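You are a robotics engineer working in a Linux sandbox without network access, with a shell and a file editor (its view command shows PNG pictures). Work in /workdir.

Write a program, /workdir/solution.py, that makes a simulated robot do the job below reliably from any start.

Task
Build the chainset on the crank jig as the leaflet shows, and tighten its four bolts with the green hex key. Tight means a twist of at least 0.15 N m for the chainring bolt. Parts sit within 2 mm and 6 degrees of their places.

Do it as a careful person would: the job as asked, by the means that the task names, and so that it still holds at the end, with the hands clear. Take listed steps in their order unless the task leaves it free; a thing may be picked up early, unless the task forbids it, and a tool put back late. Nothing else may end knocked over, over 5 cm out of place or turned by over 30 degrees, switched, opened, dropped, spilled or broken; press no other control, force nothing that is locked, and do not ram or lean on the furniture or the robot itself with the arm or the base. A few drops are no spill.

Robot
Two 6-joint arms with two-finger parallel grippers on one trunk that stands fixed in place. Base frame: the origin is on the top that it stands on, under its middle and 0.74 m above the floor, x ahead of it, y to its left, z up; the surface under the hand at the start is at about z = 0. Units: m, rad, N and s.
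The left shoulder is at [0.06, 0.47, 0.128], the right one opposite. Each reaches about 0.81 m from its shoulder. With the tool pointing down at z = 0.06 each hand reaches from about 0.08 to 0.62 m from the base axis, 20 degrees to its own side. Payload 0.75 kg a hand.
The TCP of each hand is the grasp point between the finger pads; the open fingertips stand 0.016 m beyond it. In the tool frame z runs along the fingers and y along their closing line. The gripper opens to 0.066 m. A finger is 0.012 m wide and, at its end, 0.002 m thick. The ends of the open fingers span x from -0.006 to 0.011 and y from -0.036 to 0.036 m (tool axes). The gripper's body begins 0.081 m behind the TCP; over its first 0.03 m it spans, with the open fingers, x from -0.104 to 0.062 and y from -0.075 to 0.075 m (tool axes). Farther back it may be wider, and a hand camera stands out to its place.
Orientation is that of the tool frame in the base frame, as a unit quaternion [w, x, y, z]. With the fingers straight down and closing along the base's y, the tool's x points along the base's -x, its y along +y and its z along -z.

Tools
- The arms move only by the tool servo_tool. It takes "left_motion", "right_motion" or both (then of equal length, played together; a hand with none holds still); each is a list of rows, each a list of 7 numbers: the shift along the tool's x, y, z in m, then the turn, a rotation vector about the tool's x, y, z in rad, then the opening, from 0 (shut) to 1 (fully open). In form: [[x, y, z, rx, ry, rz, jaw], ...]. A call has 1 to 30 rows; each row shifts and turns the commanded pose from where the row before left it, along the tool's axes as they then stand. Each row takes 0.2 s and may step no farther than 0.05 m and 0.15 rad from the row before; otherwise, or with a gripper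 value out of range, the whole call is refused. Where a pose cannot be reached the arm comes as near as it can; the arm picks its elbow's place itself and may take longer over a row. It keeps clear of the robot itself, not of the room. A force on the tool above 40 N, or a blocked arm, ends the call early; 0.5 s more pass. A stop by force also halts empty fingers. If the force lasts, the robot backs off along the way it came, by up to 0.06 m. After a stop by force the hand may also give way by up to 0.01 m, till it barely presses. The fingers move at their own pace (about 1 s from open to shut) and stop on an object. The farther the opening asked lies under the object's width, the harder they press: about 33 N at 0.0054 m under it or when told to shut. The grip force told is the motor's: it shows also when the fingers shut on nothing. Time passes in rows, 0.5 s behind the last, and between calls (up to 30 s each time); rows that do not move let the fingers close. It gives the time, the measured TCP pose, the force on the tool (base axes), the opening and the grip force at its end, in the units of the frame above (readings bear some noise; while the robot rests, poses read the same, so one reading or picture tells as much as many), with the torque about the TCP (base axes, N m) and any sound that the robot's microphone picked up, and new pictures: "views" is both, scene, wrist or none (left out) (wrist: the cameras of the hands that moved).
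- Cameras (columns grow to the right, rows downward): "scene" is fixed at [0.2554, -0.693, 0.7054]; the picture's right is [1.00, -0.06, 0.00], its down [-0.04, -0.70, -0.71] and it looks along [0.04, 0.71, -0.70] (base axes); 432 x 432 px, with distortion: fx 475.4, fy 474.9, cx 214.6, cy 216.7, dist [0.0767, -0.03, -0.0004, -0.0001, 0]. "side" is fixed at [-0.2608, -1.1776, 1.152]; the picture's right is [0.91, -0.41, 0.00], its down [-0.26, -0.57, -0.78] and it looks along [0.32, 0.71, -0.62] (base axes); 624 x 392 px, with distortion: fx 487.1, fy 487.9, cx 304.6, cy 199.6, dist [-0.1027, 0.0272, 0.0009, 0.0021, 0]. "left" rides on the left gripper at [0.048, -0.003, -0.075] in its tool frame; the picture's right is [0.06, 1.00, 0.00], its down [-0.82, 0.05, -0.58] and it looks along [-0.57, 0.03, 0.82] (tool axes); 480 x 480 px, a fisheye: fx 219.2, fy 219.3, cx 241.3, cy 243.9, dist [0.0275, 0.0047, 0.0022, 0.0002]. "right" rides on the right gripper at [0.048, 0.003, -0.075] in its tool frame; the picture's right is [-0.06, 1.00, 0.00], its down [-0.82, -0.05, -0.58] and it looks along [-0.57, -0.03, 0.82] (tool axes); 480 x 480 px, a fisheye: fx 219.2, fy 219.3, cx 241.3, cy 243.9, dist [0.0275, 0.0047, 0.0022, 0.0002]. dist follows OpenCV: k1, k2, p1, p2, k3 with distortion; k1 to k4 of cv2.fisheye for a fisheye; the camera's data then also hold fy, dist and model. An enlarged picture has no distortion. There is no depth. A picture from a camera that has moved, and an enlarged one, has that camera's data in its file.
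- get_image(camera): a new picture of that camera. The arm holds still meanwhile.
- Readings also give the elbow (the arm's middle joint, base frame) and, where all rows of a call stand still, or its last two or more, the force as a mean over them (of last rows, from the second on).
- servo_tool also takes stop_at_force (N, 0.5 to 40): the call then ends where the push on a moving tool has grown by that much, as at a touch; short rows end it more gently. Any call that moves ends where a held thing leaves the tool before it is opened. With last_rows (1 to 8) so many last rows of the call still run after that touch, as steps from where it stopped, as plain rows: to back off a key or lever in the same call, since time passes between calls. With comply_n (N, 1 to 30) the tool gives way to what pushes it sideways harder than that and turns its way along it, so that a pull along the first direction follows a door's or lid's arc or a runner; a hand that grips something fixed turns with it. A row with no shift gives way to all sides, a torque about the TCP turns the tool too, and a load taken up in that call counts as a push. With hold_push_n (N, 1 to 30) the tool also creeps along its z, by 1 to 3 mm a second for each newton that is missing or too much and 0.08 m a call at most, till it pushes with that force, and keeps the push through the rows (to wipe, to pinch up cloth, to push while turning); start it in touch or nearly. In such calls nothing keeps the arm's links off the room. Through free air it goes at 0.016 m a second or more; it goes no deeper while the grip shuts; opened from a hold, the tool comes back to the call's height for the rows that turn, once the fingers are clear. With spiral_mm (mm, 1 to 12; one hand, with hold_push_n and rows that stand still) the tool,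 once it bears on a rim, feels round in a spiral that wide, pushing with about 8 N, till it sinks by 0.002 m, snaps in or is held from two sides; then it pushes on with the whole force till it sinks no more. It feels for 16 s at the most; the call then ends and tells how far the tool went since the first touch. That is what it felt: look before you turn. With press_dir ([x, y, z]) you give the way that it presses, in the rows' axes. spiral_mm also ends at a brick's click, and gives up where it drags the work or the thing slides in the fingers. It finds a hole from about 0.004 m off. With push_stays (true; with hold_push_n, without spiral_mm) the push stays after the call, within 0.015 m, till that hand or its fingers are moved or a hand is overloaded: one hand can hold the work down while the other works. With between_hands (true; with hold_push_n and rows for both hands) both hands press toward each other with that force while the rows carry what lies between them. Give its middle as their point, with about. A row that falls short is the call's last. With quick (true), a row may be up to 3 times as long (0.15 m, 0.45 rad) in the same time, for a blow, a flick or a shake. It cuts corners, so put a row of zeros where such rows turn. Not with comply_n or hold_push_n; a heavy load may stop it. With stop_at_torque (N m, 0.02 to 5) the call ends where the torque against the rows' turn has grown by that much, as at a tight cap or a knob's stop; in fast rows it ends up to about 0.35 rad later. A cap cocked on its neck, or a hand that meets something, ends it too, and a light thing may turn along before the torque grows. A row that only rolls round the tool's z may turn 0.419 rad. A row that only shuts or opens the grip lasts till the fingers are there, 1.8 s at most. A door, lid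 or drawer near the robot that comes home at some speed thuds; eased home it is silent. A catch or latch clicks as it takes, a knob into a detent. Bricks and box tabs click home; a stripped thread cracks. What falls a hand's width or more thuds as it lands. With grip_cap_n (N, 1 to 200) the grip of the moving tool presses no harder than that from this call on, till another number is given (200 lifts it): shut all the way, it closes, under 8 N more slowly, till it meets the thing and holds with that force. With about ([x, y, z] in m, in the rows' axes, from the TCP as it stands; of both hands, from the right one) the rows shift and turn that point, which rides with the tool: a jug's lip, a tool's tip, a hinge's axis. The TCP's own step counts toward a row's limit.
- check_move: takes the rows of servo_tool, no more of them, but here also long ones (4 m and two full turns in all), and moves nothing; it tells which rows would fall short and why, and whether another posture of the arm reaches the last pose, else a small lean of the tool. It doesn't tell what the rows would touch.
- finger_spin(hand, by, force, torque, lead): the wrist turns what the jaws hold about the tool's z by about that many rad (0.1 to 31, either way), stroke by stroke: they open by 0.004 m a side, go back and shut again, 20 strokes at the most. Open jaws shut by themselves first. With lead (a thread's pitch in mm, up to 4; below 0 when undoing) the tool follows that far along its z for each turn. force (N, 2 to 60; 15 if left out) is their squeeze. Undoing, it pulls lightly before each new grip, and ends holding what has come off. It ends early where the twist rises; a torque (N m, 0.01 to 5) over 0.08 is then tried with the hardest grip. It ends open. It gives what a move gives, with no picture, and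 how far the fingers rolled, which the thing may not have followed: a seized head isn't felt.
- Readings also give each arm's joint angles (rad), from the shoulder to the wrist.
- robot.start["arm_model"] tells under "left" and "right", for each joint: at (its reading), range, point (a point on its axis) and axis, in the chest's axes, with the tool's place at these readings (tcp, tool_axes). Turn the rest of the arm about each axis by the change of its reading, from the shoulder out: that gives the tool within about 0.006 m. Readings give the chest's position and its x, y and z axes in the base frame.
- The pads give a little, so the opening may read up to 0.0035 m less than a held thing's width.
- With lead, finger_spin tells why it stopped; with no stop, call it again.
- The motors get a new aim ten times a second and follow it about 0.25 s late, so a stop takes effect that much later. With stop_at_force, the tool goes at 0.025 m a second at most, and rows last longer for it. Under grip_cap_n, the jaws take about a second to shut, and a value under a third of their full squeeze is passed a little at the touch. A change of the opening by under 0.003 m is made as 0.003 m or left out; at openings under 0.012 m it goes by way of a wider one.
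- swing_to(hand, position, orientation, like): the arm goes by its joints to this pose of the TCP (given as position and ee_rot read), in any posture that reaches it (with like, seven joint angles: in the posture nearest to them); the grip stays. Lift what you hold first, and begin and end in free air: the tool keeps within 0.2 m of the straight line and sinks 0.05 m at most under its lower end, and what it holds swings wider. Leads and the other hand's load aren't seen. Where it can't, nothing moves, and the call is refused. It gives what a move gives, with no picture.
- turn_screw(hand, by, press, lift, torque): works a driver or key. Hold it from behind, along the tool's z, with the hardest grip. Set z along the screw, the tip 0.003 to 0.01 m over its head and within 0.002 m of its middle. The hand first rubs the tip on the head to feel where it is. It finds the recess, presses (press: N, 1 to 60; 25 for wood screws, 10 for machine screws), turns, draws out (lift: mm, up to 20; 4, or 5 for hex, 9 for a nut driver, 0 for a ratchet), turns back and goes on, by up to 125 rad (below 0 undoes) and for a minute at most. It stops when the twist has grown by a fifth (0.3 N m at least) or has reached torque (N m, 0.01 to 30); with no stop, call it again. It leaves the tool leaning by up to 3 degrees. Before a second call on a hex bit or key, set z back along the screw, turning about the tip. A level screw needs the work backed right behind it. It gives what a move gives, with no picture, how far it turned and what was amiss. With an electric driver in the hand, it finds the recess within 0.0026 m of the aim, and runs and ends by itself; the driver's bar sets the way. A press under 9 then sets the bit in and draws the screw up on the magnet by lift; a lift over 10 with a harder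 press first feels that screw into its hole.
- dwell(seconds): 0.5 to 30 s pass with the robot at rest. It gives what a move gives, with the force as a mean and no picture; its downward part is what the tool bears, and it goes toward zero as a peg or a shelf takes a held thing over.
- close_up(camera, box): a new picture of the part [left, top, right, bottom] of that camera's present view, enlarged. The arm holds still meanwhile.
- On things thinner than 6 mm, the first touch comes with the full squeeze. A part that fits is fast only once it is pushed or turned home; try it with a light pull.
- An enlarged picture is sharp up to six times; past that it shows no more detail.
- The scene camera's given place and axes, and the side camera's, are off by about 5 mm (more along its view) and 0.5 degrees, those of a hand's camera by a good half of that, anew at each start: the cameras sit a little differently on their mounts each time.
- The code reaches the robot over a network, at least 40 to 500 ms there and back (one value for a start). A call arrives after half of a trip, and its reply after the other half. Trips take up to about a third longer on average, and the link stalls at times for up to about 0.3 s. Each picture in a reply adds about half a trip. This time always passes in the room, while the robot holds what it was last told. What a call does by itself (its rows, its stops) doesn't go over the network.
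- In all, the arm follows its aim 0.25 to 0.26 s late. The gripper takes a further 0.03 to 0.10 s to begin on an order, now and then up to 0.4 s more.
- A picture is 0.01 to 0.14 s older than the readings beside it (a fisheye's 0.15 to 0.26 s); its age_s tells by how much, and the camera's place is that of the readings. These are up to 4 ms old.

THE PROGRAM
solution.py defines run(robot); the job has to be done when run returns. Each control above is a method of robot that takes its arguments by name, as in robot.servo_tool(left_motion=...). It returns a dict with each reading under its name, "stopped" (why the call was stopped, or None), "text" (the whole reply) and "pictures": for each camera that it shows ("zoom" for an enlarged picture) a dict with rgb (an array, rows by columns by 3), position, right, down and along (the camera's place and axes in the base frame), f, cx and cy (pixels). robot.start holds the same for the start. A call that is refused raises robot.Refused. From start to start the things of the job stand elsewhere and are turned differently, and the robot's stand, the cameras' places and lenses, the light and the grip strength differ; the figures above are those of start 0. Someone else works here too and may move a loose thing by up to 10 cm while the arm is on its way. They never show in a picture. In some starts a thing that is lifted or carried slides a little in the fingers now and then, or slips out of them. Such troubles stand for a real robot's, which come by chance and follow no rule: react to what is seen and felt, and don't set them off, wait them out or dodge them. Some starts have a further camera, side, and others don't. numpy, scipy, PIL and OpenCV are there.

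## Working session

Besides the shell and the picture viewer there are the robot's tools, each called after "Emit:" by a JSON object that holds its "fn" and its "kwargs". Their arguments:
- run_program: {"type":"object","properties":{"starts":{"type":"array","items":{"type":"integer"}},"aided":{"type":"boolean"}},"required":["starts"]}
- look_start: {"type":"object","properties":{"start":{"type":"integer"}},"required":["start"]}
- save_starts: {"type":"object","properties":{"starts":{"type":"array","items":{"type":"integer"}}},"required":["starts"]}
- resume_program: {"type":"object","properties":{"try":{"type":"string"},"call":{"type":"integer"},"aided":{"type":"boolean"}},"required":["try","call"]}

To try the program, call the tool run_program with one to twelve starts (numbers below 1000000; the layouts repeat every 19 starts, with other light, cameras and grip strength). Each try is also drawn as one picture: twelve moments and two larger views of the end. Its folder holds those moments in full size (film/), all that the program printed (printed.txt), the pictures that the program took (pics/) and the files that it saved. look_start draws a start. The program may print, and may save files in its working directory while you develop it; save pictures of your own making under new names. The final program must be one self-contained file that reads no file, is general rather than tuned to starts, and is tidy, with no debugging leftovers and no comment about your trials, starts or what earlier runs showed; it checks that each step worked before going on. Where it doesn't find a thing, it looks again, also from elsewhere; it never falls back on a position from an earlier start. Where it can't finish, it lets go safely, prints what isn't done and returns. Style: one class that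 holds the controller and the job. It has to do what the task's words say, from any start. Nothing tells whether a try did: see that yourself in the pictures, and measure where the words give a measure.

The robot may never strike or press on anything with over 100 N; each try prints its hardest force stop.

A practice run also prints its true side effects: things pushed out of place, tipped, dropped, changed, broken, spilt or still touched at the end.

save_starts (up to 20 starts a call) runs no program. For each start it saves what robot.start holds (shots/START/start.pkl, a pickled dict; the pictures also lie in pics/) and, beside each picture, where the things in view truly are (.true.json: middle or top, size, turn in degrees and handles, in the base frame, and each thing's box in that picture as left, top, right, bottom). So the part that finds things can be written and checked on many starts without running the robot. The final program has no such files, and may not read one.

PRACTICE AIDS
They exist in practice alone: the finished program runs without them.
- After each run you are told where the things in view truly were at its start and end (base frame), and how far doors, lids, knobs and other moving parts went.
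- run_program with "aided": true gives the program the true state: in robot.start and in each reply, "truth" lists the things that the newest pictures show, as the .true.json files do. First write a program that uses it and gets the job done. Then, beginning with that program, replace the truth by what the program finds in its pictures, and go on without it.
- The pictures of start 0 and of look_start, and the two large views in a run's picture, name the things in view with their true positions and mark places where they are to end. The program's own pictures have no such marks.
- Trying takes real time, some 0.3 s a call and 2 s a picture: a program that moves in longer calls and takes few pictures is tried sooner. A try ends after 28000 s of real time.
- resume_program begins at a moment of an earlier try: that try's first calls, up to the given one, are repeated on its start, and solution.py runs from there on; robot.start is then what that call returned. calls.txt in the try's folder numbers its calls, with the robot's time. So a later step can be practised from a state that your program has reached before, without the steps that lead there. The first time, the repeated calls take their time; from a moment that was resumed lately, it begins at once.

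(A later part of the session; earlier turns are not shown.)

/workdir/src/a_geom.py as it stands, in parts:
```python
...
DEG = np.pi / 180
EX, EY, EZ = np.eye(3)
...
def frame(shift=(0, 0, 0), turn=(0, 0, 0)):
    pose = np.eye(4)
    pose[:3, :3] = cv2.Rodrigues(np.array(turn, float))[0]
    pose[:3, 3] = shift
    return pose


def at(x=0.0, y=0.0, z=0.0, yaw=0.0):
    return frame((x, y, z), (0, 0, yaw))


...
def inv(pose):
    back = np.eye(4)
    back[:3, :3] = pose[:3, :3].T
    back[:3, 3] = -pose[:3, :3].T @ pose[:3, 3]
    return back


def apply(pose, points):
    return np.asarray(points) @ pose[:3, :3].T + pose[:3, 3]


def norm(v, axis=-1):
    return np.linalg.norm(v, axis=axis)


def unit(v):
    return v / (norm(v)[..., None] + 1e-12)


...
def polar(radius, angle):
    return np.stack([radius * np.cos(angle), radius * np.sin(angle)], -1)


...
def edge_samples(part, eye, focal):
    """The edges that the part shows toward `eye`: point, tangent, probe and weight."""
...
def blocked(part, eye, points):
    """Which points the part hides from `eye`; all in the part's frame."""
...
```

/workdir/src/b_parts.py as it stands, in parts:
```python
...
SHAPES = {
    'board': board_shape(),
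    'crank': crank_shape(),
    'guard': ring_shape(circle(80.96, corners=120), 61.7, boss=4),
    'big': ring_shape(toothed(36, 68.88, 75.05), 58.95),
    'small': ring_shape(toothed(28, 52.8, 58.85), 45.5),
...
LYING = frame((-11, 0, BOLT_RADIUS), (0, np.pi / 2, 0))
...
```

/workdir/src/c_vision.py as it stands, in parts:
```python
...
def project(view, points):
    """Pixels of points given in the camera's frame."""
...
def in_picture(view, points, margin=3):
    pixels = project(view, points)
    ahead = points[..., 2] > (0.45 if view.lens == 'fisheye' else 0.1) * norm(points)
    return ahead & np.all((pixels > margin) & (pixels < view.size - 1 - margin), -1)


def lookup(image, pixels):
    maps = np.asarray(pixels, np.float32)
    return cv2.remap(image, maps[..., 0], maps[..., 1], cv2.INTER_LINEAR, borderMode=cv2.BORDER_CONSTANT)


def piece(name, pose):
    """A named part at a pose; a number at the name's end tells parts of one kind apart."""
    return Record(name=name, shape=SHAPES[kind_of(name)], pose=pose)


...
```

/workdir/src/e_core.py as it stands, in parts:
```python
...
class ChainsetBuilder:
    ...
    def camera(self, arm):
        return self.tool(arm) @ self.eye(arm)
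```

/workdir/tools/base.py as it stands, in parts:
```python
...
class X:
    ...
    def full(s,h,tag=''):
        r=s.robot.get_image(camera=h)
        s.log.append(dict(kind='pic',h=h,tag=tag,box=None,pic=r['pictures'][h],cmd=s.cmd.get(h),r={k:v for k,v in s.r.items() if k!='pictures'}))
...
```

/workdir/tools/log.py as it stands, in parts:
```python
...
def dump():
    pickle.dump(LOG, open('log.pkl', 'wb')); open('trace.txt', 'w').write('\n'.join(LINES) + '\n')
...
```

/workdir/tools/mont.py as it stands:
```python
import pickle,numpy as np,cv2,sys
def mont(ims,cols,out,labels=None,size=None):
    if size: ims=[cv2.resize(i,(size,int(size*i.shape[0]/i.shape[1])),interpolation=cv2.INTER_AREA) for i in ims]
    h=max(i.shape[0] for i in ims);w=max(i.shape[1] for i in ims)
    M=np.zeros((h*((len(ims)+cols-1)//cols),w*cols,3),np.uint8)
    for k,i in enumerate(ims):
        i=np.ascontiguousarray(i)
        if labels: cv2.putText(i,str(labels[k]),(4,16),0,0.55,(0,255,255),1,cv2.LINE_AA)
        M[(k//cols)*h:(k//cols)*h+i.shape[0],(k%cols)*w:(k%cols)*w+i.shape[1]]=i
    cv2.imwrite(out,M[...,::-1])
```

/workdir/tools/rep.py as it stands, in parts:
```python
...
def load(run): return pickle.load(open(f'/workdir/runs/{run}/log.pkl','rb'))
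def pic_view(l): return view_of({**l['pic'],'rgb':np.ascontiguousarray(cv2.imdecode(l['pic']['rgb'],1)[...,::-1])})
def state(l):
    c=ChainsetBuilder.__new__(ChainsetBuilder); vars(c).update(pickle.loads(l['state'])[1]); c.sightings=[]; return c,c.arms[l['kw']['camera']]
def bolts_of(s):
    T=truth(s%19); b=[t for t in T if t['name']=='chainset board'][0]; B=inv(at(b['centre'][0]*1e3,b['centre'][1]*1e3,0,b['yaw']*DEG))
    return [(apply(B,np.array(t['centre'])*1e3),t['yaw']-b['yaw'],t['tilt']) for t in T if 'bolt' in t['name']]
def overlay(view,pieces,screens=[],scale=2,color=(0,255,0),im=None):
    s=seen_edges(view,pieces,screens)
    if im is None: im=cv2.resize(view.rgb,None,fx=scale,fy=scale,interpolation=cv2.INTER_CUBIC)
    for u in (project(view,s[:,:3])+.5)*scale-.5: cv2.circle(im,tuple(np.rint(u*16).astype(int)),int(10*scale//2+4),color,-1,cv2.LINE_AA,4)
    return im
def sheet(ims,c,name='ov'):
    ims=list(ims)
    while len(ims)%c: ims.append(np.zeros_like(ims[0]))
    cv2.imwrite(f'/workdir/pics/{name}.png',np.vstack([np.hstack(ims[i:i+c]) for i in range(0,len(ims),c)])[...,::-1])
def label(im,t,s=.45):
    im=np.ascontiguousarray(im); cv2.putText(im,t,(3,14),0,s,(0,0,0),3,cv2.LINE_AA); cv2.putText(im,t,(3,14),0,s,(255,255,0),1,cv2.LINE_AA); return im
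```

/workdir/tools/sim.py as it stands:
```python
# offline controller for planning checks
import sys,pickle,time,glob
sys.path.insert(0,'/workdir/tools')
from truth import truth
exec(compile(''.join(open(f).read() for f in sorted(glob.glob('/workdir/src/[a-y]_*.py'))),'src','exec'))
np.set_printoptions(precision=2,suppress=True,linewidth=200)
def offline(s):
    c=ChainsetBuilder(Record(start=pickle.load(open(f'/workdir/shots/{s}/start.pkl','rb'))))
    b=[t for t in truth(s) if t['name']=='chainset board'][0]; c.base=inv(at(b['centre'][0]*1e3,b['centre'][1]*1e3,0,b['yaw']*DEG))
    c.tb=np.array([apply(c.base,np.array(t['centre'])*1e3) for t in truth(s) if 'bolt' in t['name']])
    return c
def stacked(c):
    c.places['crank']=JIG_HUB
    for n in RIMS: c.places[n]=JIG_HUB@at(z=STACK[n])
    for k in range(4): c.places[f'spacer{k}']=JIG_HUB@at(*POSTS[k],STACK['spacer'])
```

View /workdir/pics/pos.png

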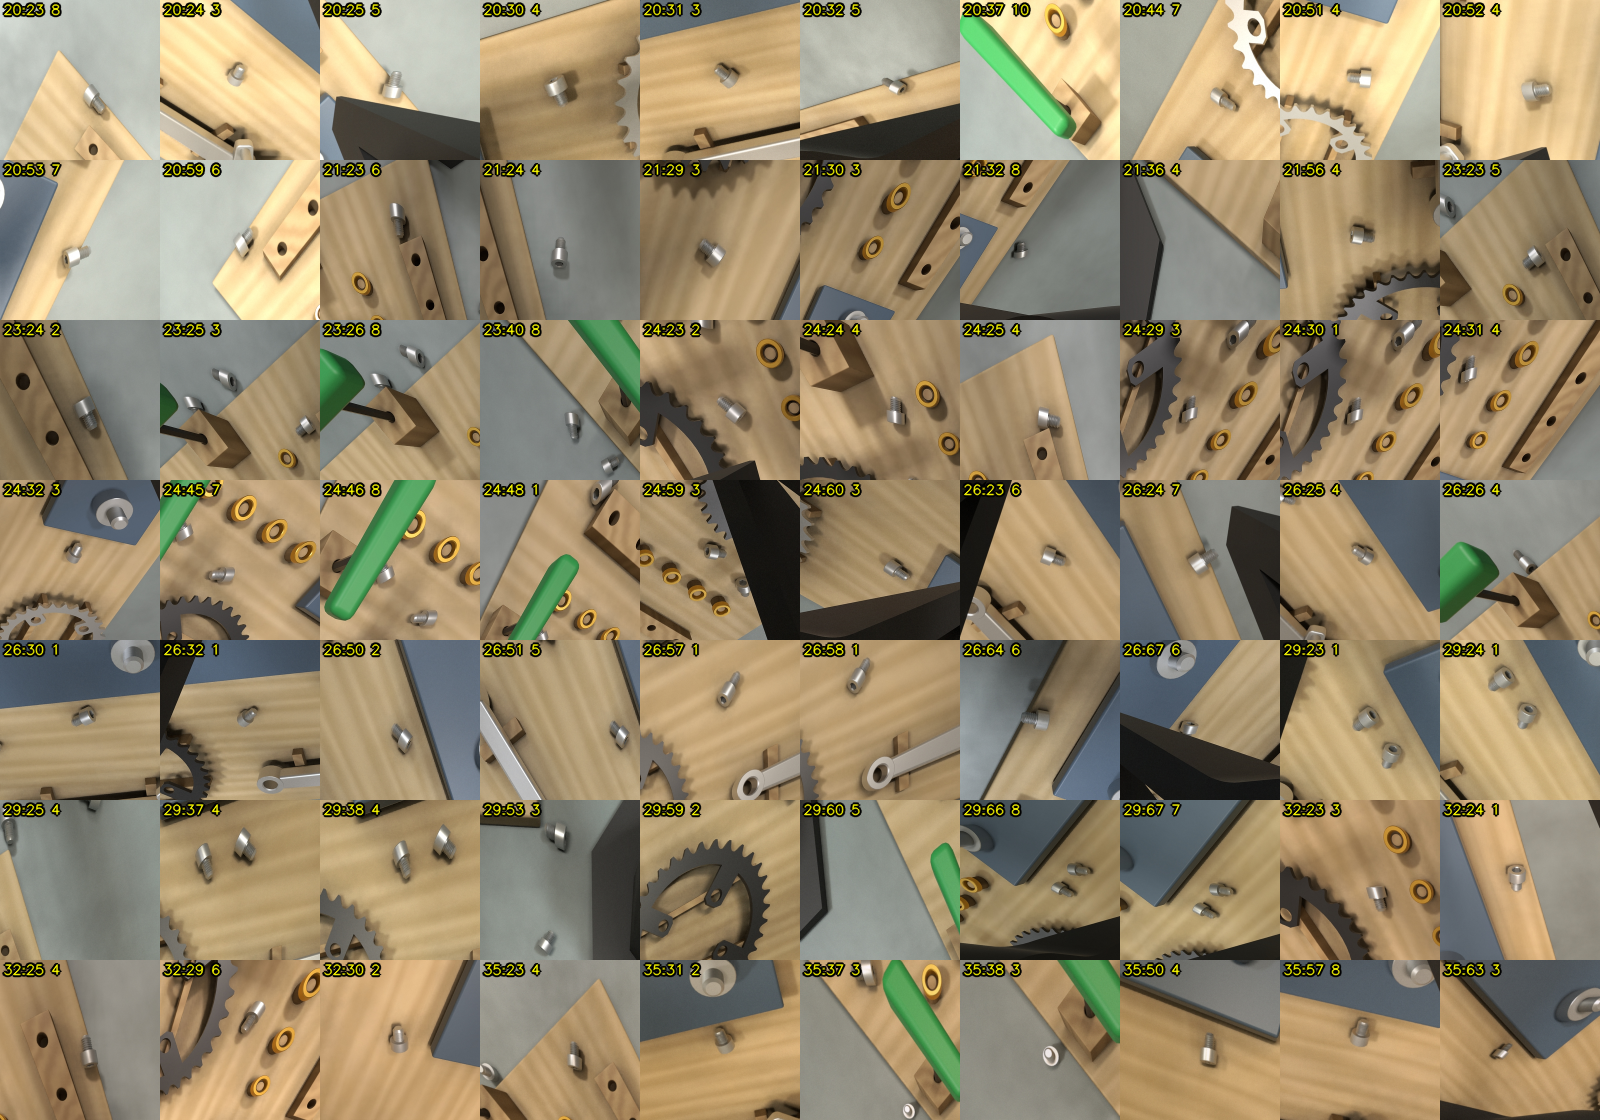

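View /workdir/pics/neg.png

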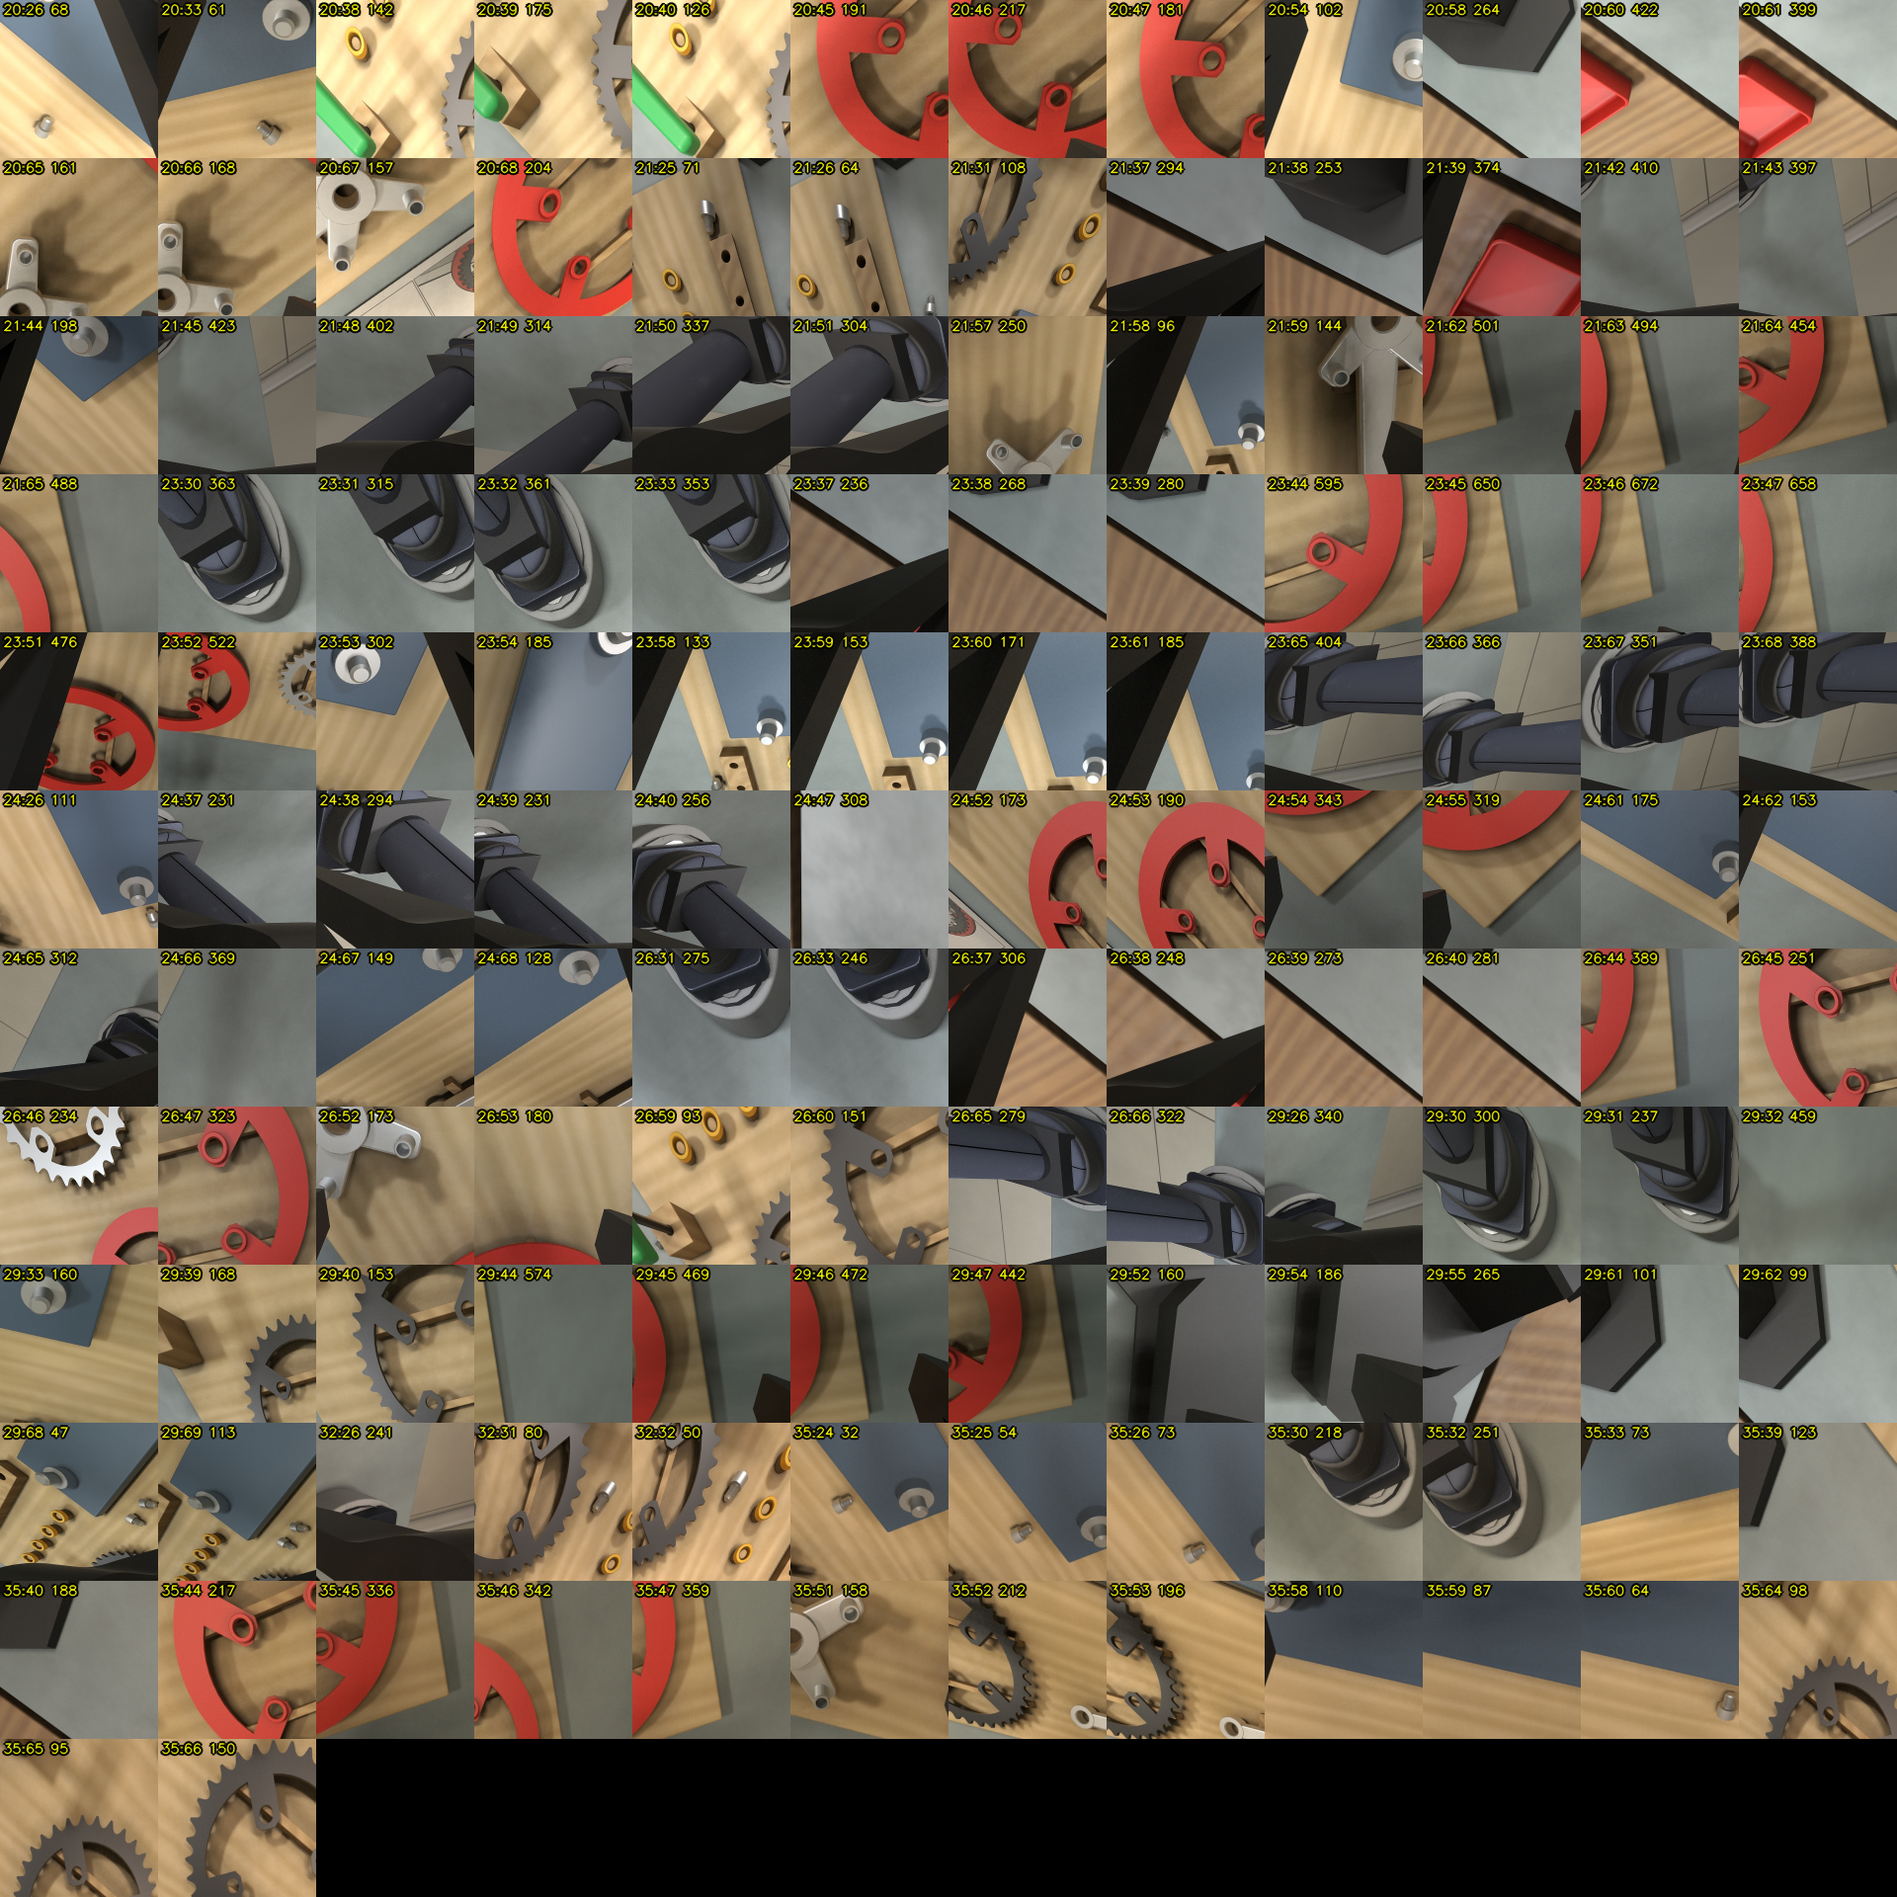

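View /workdir/pics/wide.png

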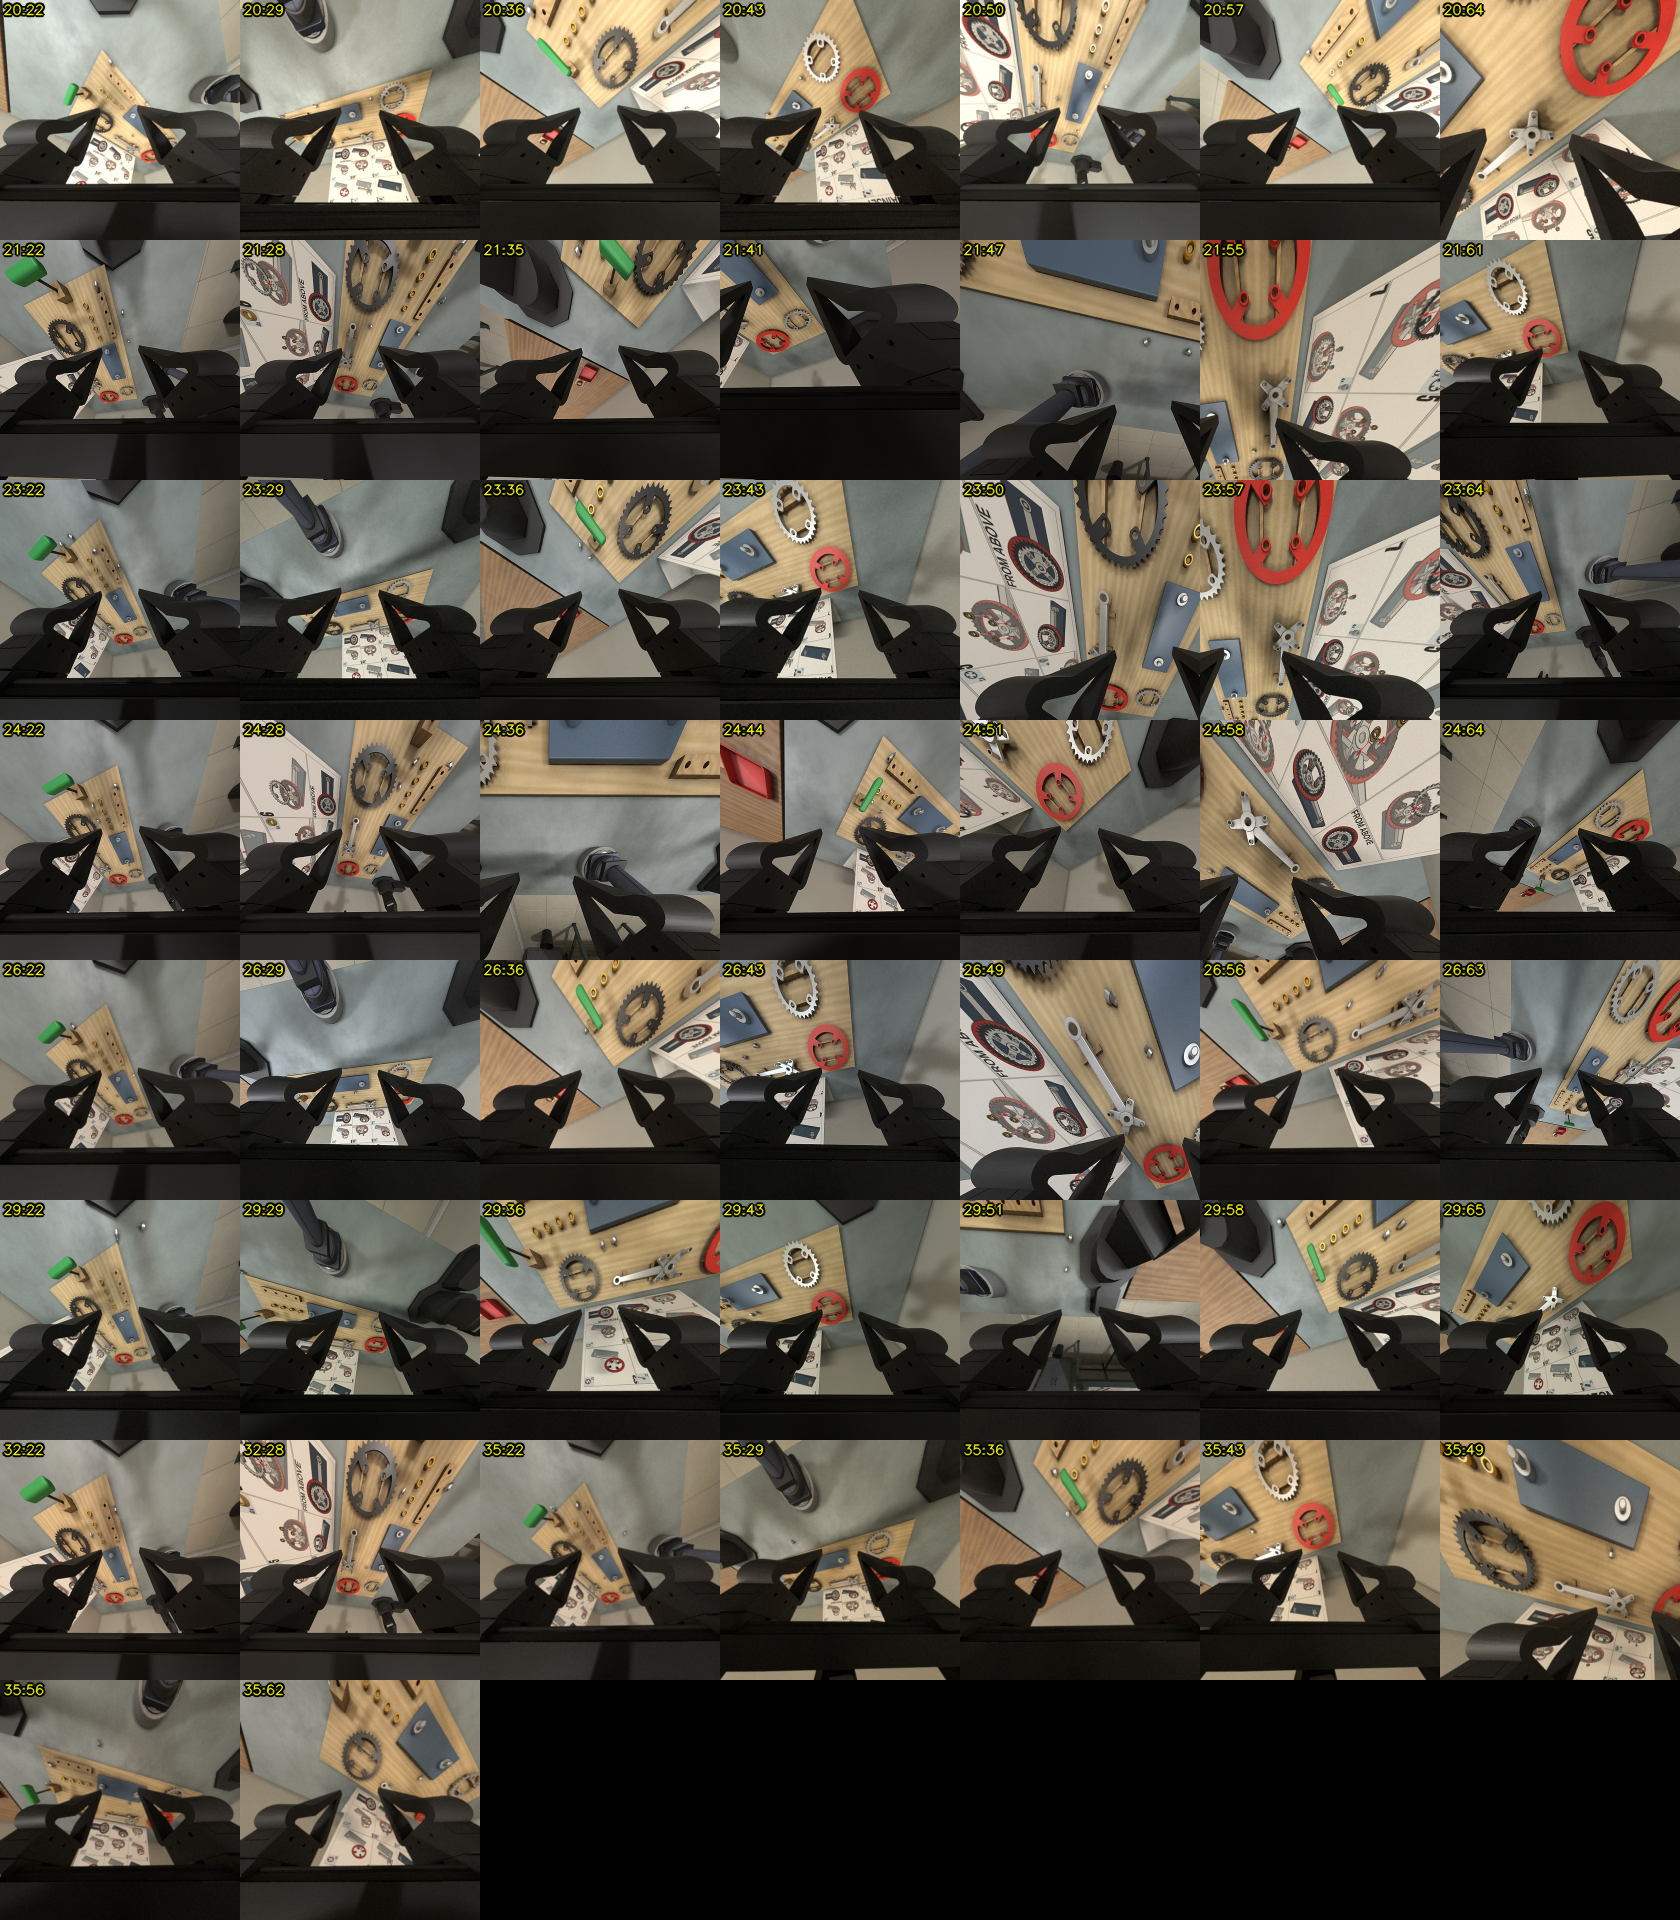

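```bash
cd /workdir && cat > tools/t19.py <<'EOF'
exec(open('/workdir/tools/rep.py').read())
D=[]
for s in (20,21,23,24,26,29,32,35):
    B=bolts_of(s); tb=np.array([b[0] for b in B])
    for l in load(f'021_start{s}'):
        if 'state' in l:
            c,arm=state(l)
            if hasattr(c,'what') and c.what[0]=='zoom':
                D.append((s,l,B))
pickle.dump(D,open('/tmp/zooms.pkl','wb'))
for s in range(19): print(s,[(np.round(b[0]),round(b[1]%360),b[2]) for b in bolts_of(s)])
EOF
python3 tools/t19.py | sed 's/array//g'; python3 - <<'EOF'
import json
print([t for t in json.load(open('/workdir/shots/1/pics/000_scene.true.json'))['things'] if 'bolt' in t['name']][:2])
EOF
```

```text
0 [(([ 215., -170.,    6.]), 270, 90), (([44., 37., 18.]), 196, 90), (([194., -95.,  18.]), 165, 90), (([379.,  15.,   6.]), 318, 89)]
1 [(([-134., -116.,   18.]), 15, 89), (([16., 21., 18.]), 23, 89), (([ 323., -156.,   18.]), 86, 90), (([ 122., -158.,   18.]), 40, 90)]
2 [(([ 257., -181.,    6.]), 268, 71), (([114.,  36.,  18.]), 160, 90), (([ 334., -116.,   18.]), 251, 90), (([ 148., -177.,    6.]), 305, 89)]
3 [(([337.,  73.,  18.]), 135, 90), (([  61., -146.,   18.]), 98, 90), (([215., -94.,  18.]), 158, 89), (([ 344., -115.,   18.]), 215, 89)]
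4 [(([ 233., -151.,   18.]), 269, 90), (([388., -44.,   7.]), 43, 90), (([316., -93.,  18.]), 182, 90), (([385.,   3.,   7.]), 158, 90)]
5 [(([-103.,  -75.,   18.]), 270, 90), (([245., -18.,  18.]), 117, 90), (([ 323., -138.,   18.]), 151, 90), (([303., -31.,  18.]), 59, 90)]
6 [(([122.,  86.,  18.]), 271, 90), (([  78., -156.,   18.]), 309, 90), (([385., -23.,   7.]), 253, 90), (([332., -85.,  18.]), 164, 90)]
7 [(([94., 18., 18.]), 305, 90), (([ 105., -158.,   18.]), 191, 90), (([382., -26.,   6.]), 285, 89), (([12., -7., 18.]), 295, 89)]
8 [(([382., -35.,   7.]), 77, 90), (([ 349., -114.,   18.]), 227, 89), (([  93., -150.,   18.]), 257, 90), (([ 213., -171.,    7.]), 327, 90)]
9 [(([-30.,  43.,  18.]), 346, 90), (([ -42., -174.,    7.]), 343, 90), (([  37., -154.,   18.]), 266, 90), (([ 286., -180.,    6.]), 283, 90)]
10 [(([ 383., -167.,    7.]), 165, 90), (([ 370., -239.,    6.]), 324, 89), (([122.,   2.,  18.]), 195, 90), (([85.,  1., 18.]), 224, 90)]
11 [(([  96., -142.,   18.]), 262, 90), (([-49.,  42.,  18.]), 172, 90), (([ 221., -153.,   18.]), 217, 90), (([328.,  84.,  18.]), 225, 90)]
12 [(([326., -92.,  18.]), 91, 90), (([-38.,  14.,  18.]), 170, 90), (([ 235., -101.,   18.]), 224, 90), (([ 327., -147.,   18.]), 117, 89)]
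13 [(([ 288., -155.,   18.]), 80, 89), (([-69.,  -4.,  18.]), 111, 90), (([  25., -148.,   18.]), 76, 90), (([239., -25.,  18.]), 74, 90)]
14 [(([-115.,  -27.,   18.]), 292, 90), (([ 391., -207.,    6.]), 159, 90), (([ 8., -2., 18.]), 301, 90), (([210., -24.,  18.]), 194, 90)]
15 [(([ 165., -143.,   18.]), 142, 89), (([ -84., -156.,   18.]), 110, 90), (([ 212., -104.,   18.]), 126, 90), (([ 107., -147.,   18.]), 151, 90)]
16 [(([ 164., -221.,    6.]), 257, 71), (([-25., -11.,  18.]), 187, 90), (([384., -23.,   9.]), 212, 180), (([ 341., -109.,   18.]), 228, 90)]
17 [(([361., -69.,  18.]), 230, 90), (([  77., -214.,    6.]), 177, 90), (([ 382., -161.,    7.]), 328, 90), (([272., -35.,  18.]), 296, 90)]
18 [(([280., -94.,  18.]), 307, 90), (([-36.,  30.,  18.]), 237, 90), (([124.,  14.,  18.]), 322, 90), (([ -15., -149.,   18.]), 168, 90)]
[{'name': 'chainring bolt', 'centre': [0.23, 0.125, 0.018], 'size': [0.013, 0.013, 0.018], 'yaw': -72.0, 'tilt': 89, 'foot_top_z': [0.01, 0.026], 'box': [172, 183, 182, 190]}, {'name': 'chainring bolt', 'centre': [0.375, -0.018, 0.018], 'size': [0.013, 0.013, 0.018], 'yaw': -64.0, 'tilt': 89, 'foot_top_z': [0.01, 0.026], 'box': [251, 217, 262, 225]}]
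```

```bash
cd /workdir && cat > tools/t20.py <<'EOF'
exec(open('/workdir/tools/rep.py').read())
D=pickle.load(open('/tmp/zooms.pkl','rb'))
cell=.5; span=26
def grain():
    rows=[]
    for a in np.arange(0,360,4)*DEG:
        n=np.r_[polar(1,a),0]
        rows+=[np.r_[n*6.5+z*EZ,EZ,n,1] for z in np.arange(11,17.5,.4)]
        rows+=[np.r_[n*3.9+z*EZ,np.cross(EZ,n),n,2] for z in np.arange(1.5,9.5,.4)]
    return np.array(rows)
G=grain()
def fields(view,camera,screens,middle,span,cell):
    ticks = np.arange(-span, span + cell, cell)
    grid = apply(inv(camera), np.dstack([*np.meshgrid(ticks, ticks), np.zeros((len(ticks),) * 2)]) + middle)
    pixels = project(view, grid)
    gx, gy = (lookup(slope, pixels) for slope in view.slopes)
    east, north = (gx * d[..., :1] + gy * d[..., 1:] for d in np.gradient(pixels, axis=(1, 0)))
    energy = (gx ** 2 + gy ** 2).mean(2)
    shown=in_picture(view, grid)
    clear = energy / (energy + 4 * view.faint ** 2) * shown
    field = np.dstack([(east ** 2 - north ** 2).mean(2), 2 * (east * north).mean(2)])
    field = cv2.GaussianBlur((unit(field) * clear[..., None]).astype(np.float32), (0, 0), 0.8)
    flat=cv2.GaussianBlur(lookup(view.rgb,np.clip(pixels,0,479)),(0,0),.7)
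    change=np.log((flat+12.)/(cv2.medianBlur(flat,int(15/cell)*2+1)+12.)); light=change.mean(2)
    odd = (norm(change - light[..., None]) / 0.07) ** 2 + np.where(light > 0, light / 0.15, light / 0.8) ** 2
    return ticks,field,(shown*odd/(1+odd)).astype(np.float32),flat
def kernels(pose,sight,mz,focal,cell):
    sh=SHAPES['bolt']; eye=apply(inv(pose),sight+mz*EZ); half=int(19/cell); out=[]
    s=edge_samples(sh,eye,focal); s=s[~blocked(sh,eye,s[:,6:9])]
    g=G[np.sum(G[:,6:9]*unit(eye-G[:,:3]),1)>.4]; g=g[~blocked(sh,eye,g[:,:3]+.3*g[:,6:9])]
    for r in (s,g[g[:,9]==1],g[g[:,9]==2]):
        spots,tang=((v - v[:, 2:] * sight / sight[2])[:, :2] for v in (apply(pose,r[:,:3])-mz*EZ,r[:,3:6]@pose[:3,:3].T))
        spots=np.clip(np.rint(spots/cell).astype(int),-half,half); k=np.zeros((2*half+1,2*half+1,2),np.float32)
        k[spots[:,1]+half,spots[:,0]+half]=-polar(1.,2*np.arctan2(tang[:,1],tang[:,0])); out.append(k)
    t=np.arange(-half,half+1)*cell; P=np.dstack([*np.meshgrid(t,t),np.full((len(t),)*2,mz)]).reshape(-1,3)
    m=blocked(sh,eye,2*apply(inv(pose),P)-eye).reshape(len(t),-1).astype(np.float32); ring=cv2.dilate(m,np.ones((7,7)))-m
    return out+[m/m.sum()-ring/ring.sum()]
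RESTS=[LYING,at(z=-.5)@frame((-11,0,3.3),(0,71*DEG,0)),frame((0,0,18),(np.pi,0,0))]
R=[]
for s,l,B in D:
    c,arm=state(l); v=pic_view(l); cam=c.camera(arm); p=c.what[1].copy(); tb=np.array([b[0] for b in B]); d=norm(tb-p)
    if d.min()<13: p[2]=18.5 if tb[d.argmin()][2]>12 else 6.5
    ticks,field,odd,flat=fields(v,cam,[],p,span,cell); sight=cam[:3,3]-p; S=[];W=[];poses=[]
    for r,rest in enumerate(RESTS):
        for yaw in np.arange(0,360,10 if r<2 else 360)*DEG:
            pose=at(0,0,p[2]-6.5,yaw)@rest; K=kernels(pose,sight,p[2],v.f[0],cell); poses.append(pose)
            f=lambda a,k:cv2.filter2D(a,-1,k,borderType=cv2.BORDER_CONSTANT)
            S.append([(f(field[...,0],k[...,0])+f(field[...,1],k[...,1])) for k in K[:3]]+[f(odd,K[3])]); W.append([norm(k).sum() for k in K[:3]]+[1])
    R.append(dict(s=s,n=l['n'],S=np.array(S,np.float16)[:,:,28:-28,28:-28],W=np.array(W),poses=poses,p=p,ticks=ticks[28:-28],tb=tb,B=B,odd=odd,flat=flat,slant=np.arccos(unit(sight)[2])/DEG))
pickle.dump(R,open('/tmp/scores.pkl','wb'))
EOF
time python3 tools/t20.py
cat > tools/t21.py <<'EOF'
exec(open('/workdir/tools/rep.py').read())
D=pickle.load(open('/tmp/zooms.pkl','rb')); R=pickle.load(open('/tmp/scores.pkl','rb'))
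def best(r,w):
    W=r['W']+[0,30,30,0]; S=np.einsum('pkij,pk->pij',r['S'].astype(np.float32),np.array(w)/W/sum(w)); k,i,j=np.unravel_index(S.argmax(),S.shape)
    pose=at(r['p'][0]+r['ticks'][j],r['p'][1]+r['ticks'][i])@r['poses'][k]; d=norm(r['tb']-apply(pose,(0,0,9)))
    return S.max(),pose,d.min(),r['S'][k,:,i,j]/W[k],k
for w in ((1,0,0,0),(1,0,0,1),(1,.5,.5,0),(1,.5,.3,.7),(1,.3,.2,.4),(1,.5,0,.5)):
    o=[(best(r,w),norm(r['tb']-r['p']).min()<13) for r in R]
    neg=np.sort([b[0] for b,t in o if not t]); pos=np.array([(b[0],b[2]) for b,t in o if t])
    print(w,'neg top',neg[-4:],'pos pct',np.percentile(pos[:,0],[15,25,50,75]),'above',(pos[:,0]>neg[-1]).sum(),'err<3',(pos[:,1]<3).sum())
w=(1,.5,.3,.7); ims=[]
for r,(s,l,B) in zip(R,D):
    sc,pose,d,parts,k=best(r,w)
    if norm(r['tb']-r['p']).min()<13 or sc>.33:
        c,arm=state(l); v=pic_view(l); cam=c.camera(arm); im=overlay(v,[piece('bolt',inv(cam)@pose)],scale=2)
        u=project(v,apply(inv(cam)@pose,(0,0,9)))*2; im=cv2.getRectSubPix(im,(200,200),tuple(map(float,np.clip(u,0,959))))
        ims.append((sc,label(cv2.resize(im,(160,160),interpolation=cv2.INTER_AREA),f"{s}:{l['n']} {sc:.2f} e{d:.0f} r{k//36}",.42)))
sheet([i for _,i in sorted(ims,key=lambda t:-t[0])],10)
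EOF
python3 tools/t21.py
```

```text
(1, 0, 0, 0) neg top [0.36 0.36 0.38 0.38] pos pct [0.26 0.29 0.35 0.39] above 20 err<3 41
(1, 0, 0, 1) neg top [0.32 0.37 0.37 0.38] pos pct [0.24 0.28 0.38 0.42] above 32 err<3 47
(1, 0.5, 0.5, 0) neg top [0.22 0.22 0.22 0.23] pos pct [0.17 0.2  0.24 0.27] above 41 err<3 46
(1, 0.5, 0.3, 0.7) neg top [0.25 0.25 0.25 0.25] pos pct [0.2  0.24 0.3  0.33] above 50 err<3 52
(1, 0.3, 0.2, 0.4) neg top [0.25 0.25 0.26 0.27] pos pct [0.21 0.25 0.31 0.33] above 48 err<3 54
(1, 0.5, 0, 0.5) neg top [0.3  0.31 0.31 0.31] pos pct [0.23 0.29 0.34 0.37] above 42 err<3 52
real	3m33.509s
user	3m32.318s
sys	0m1.322s
```

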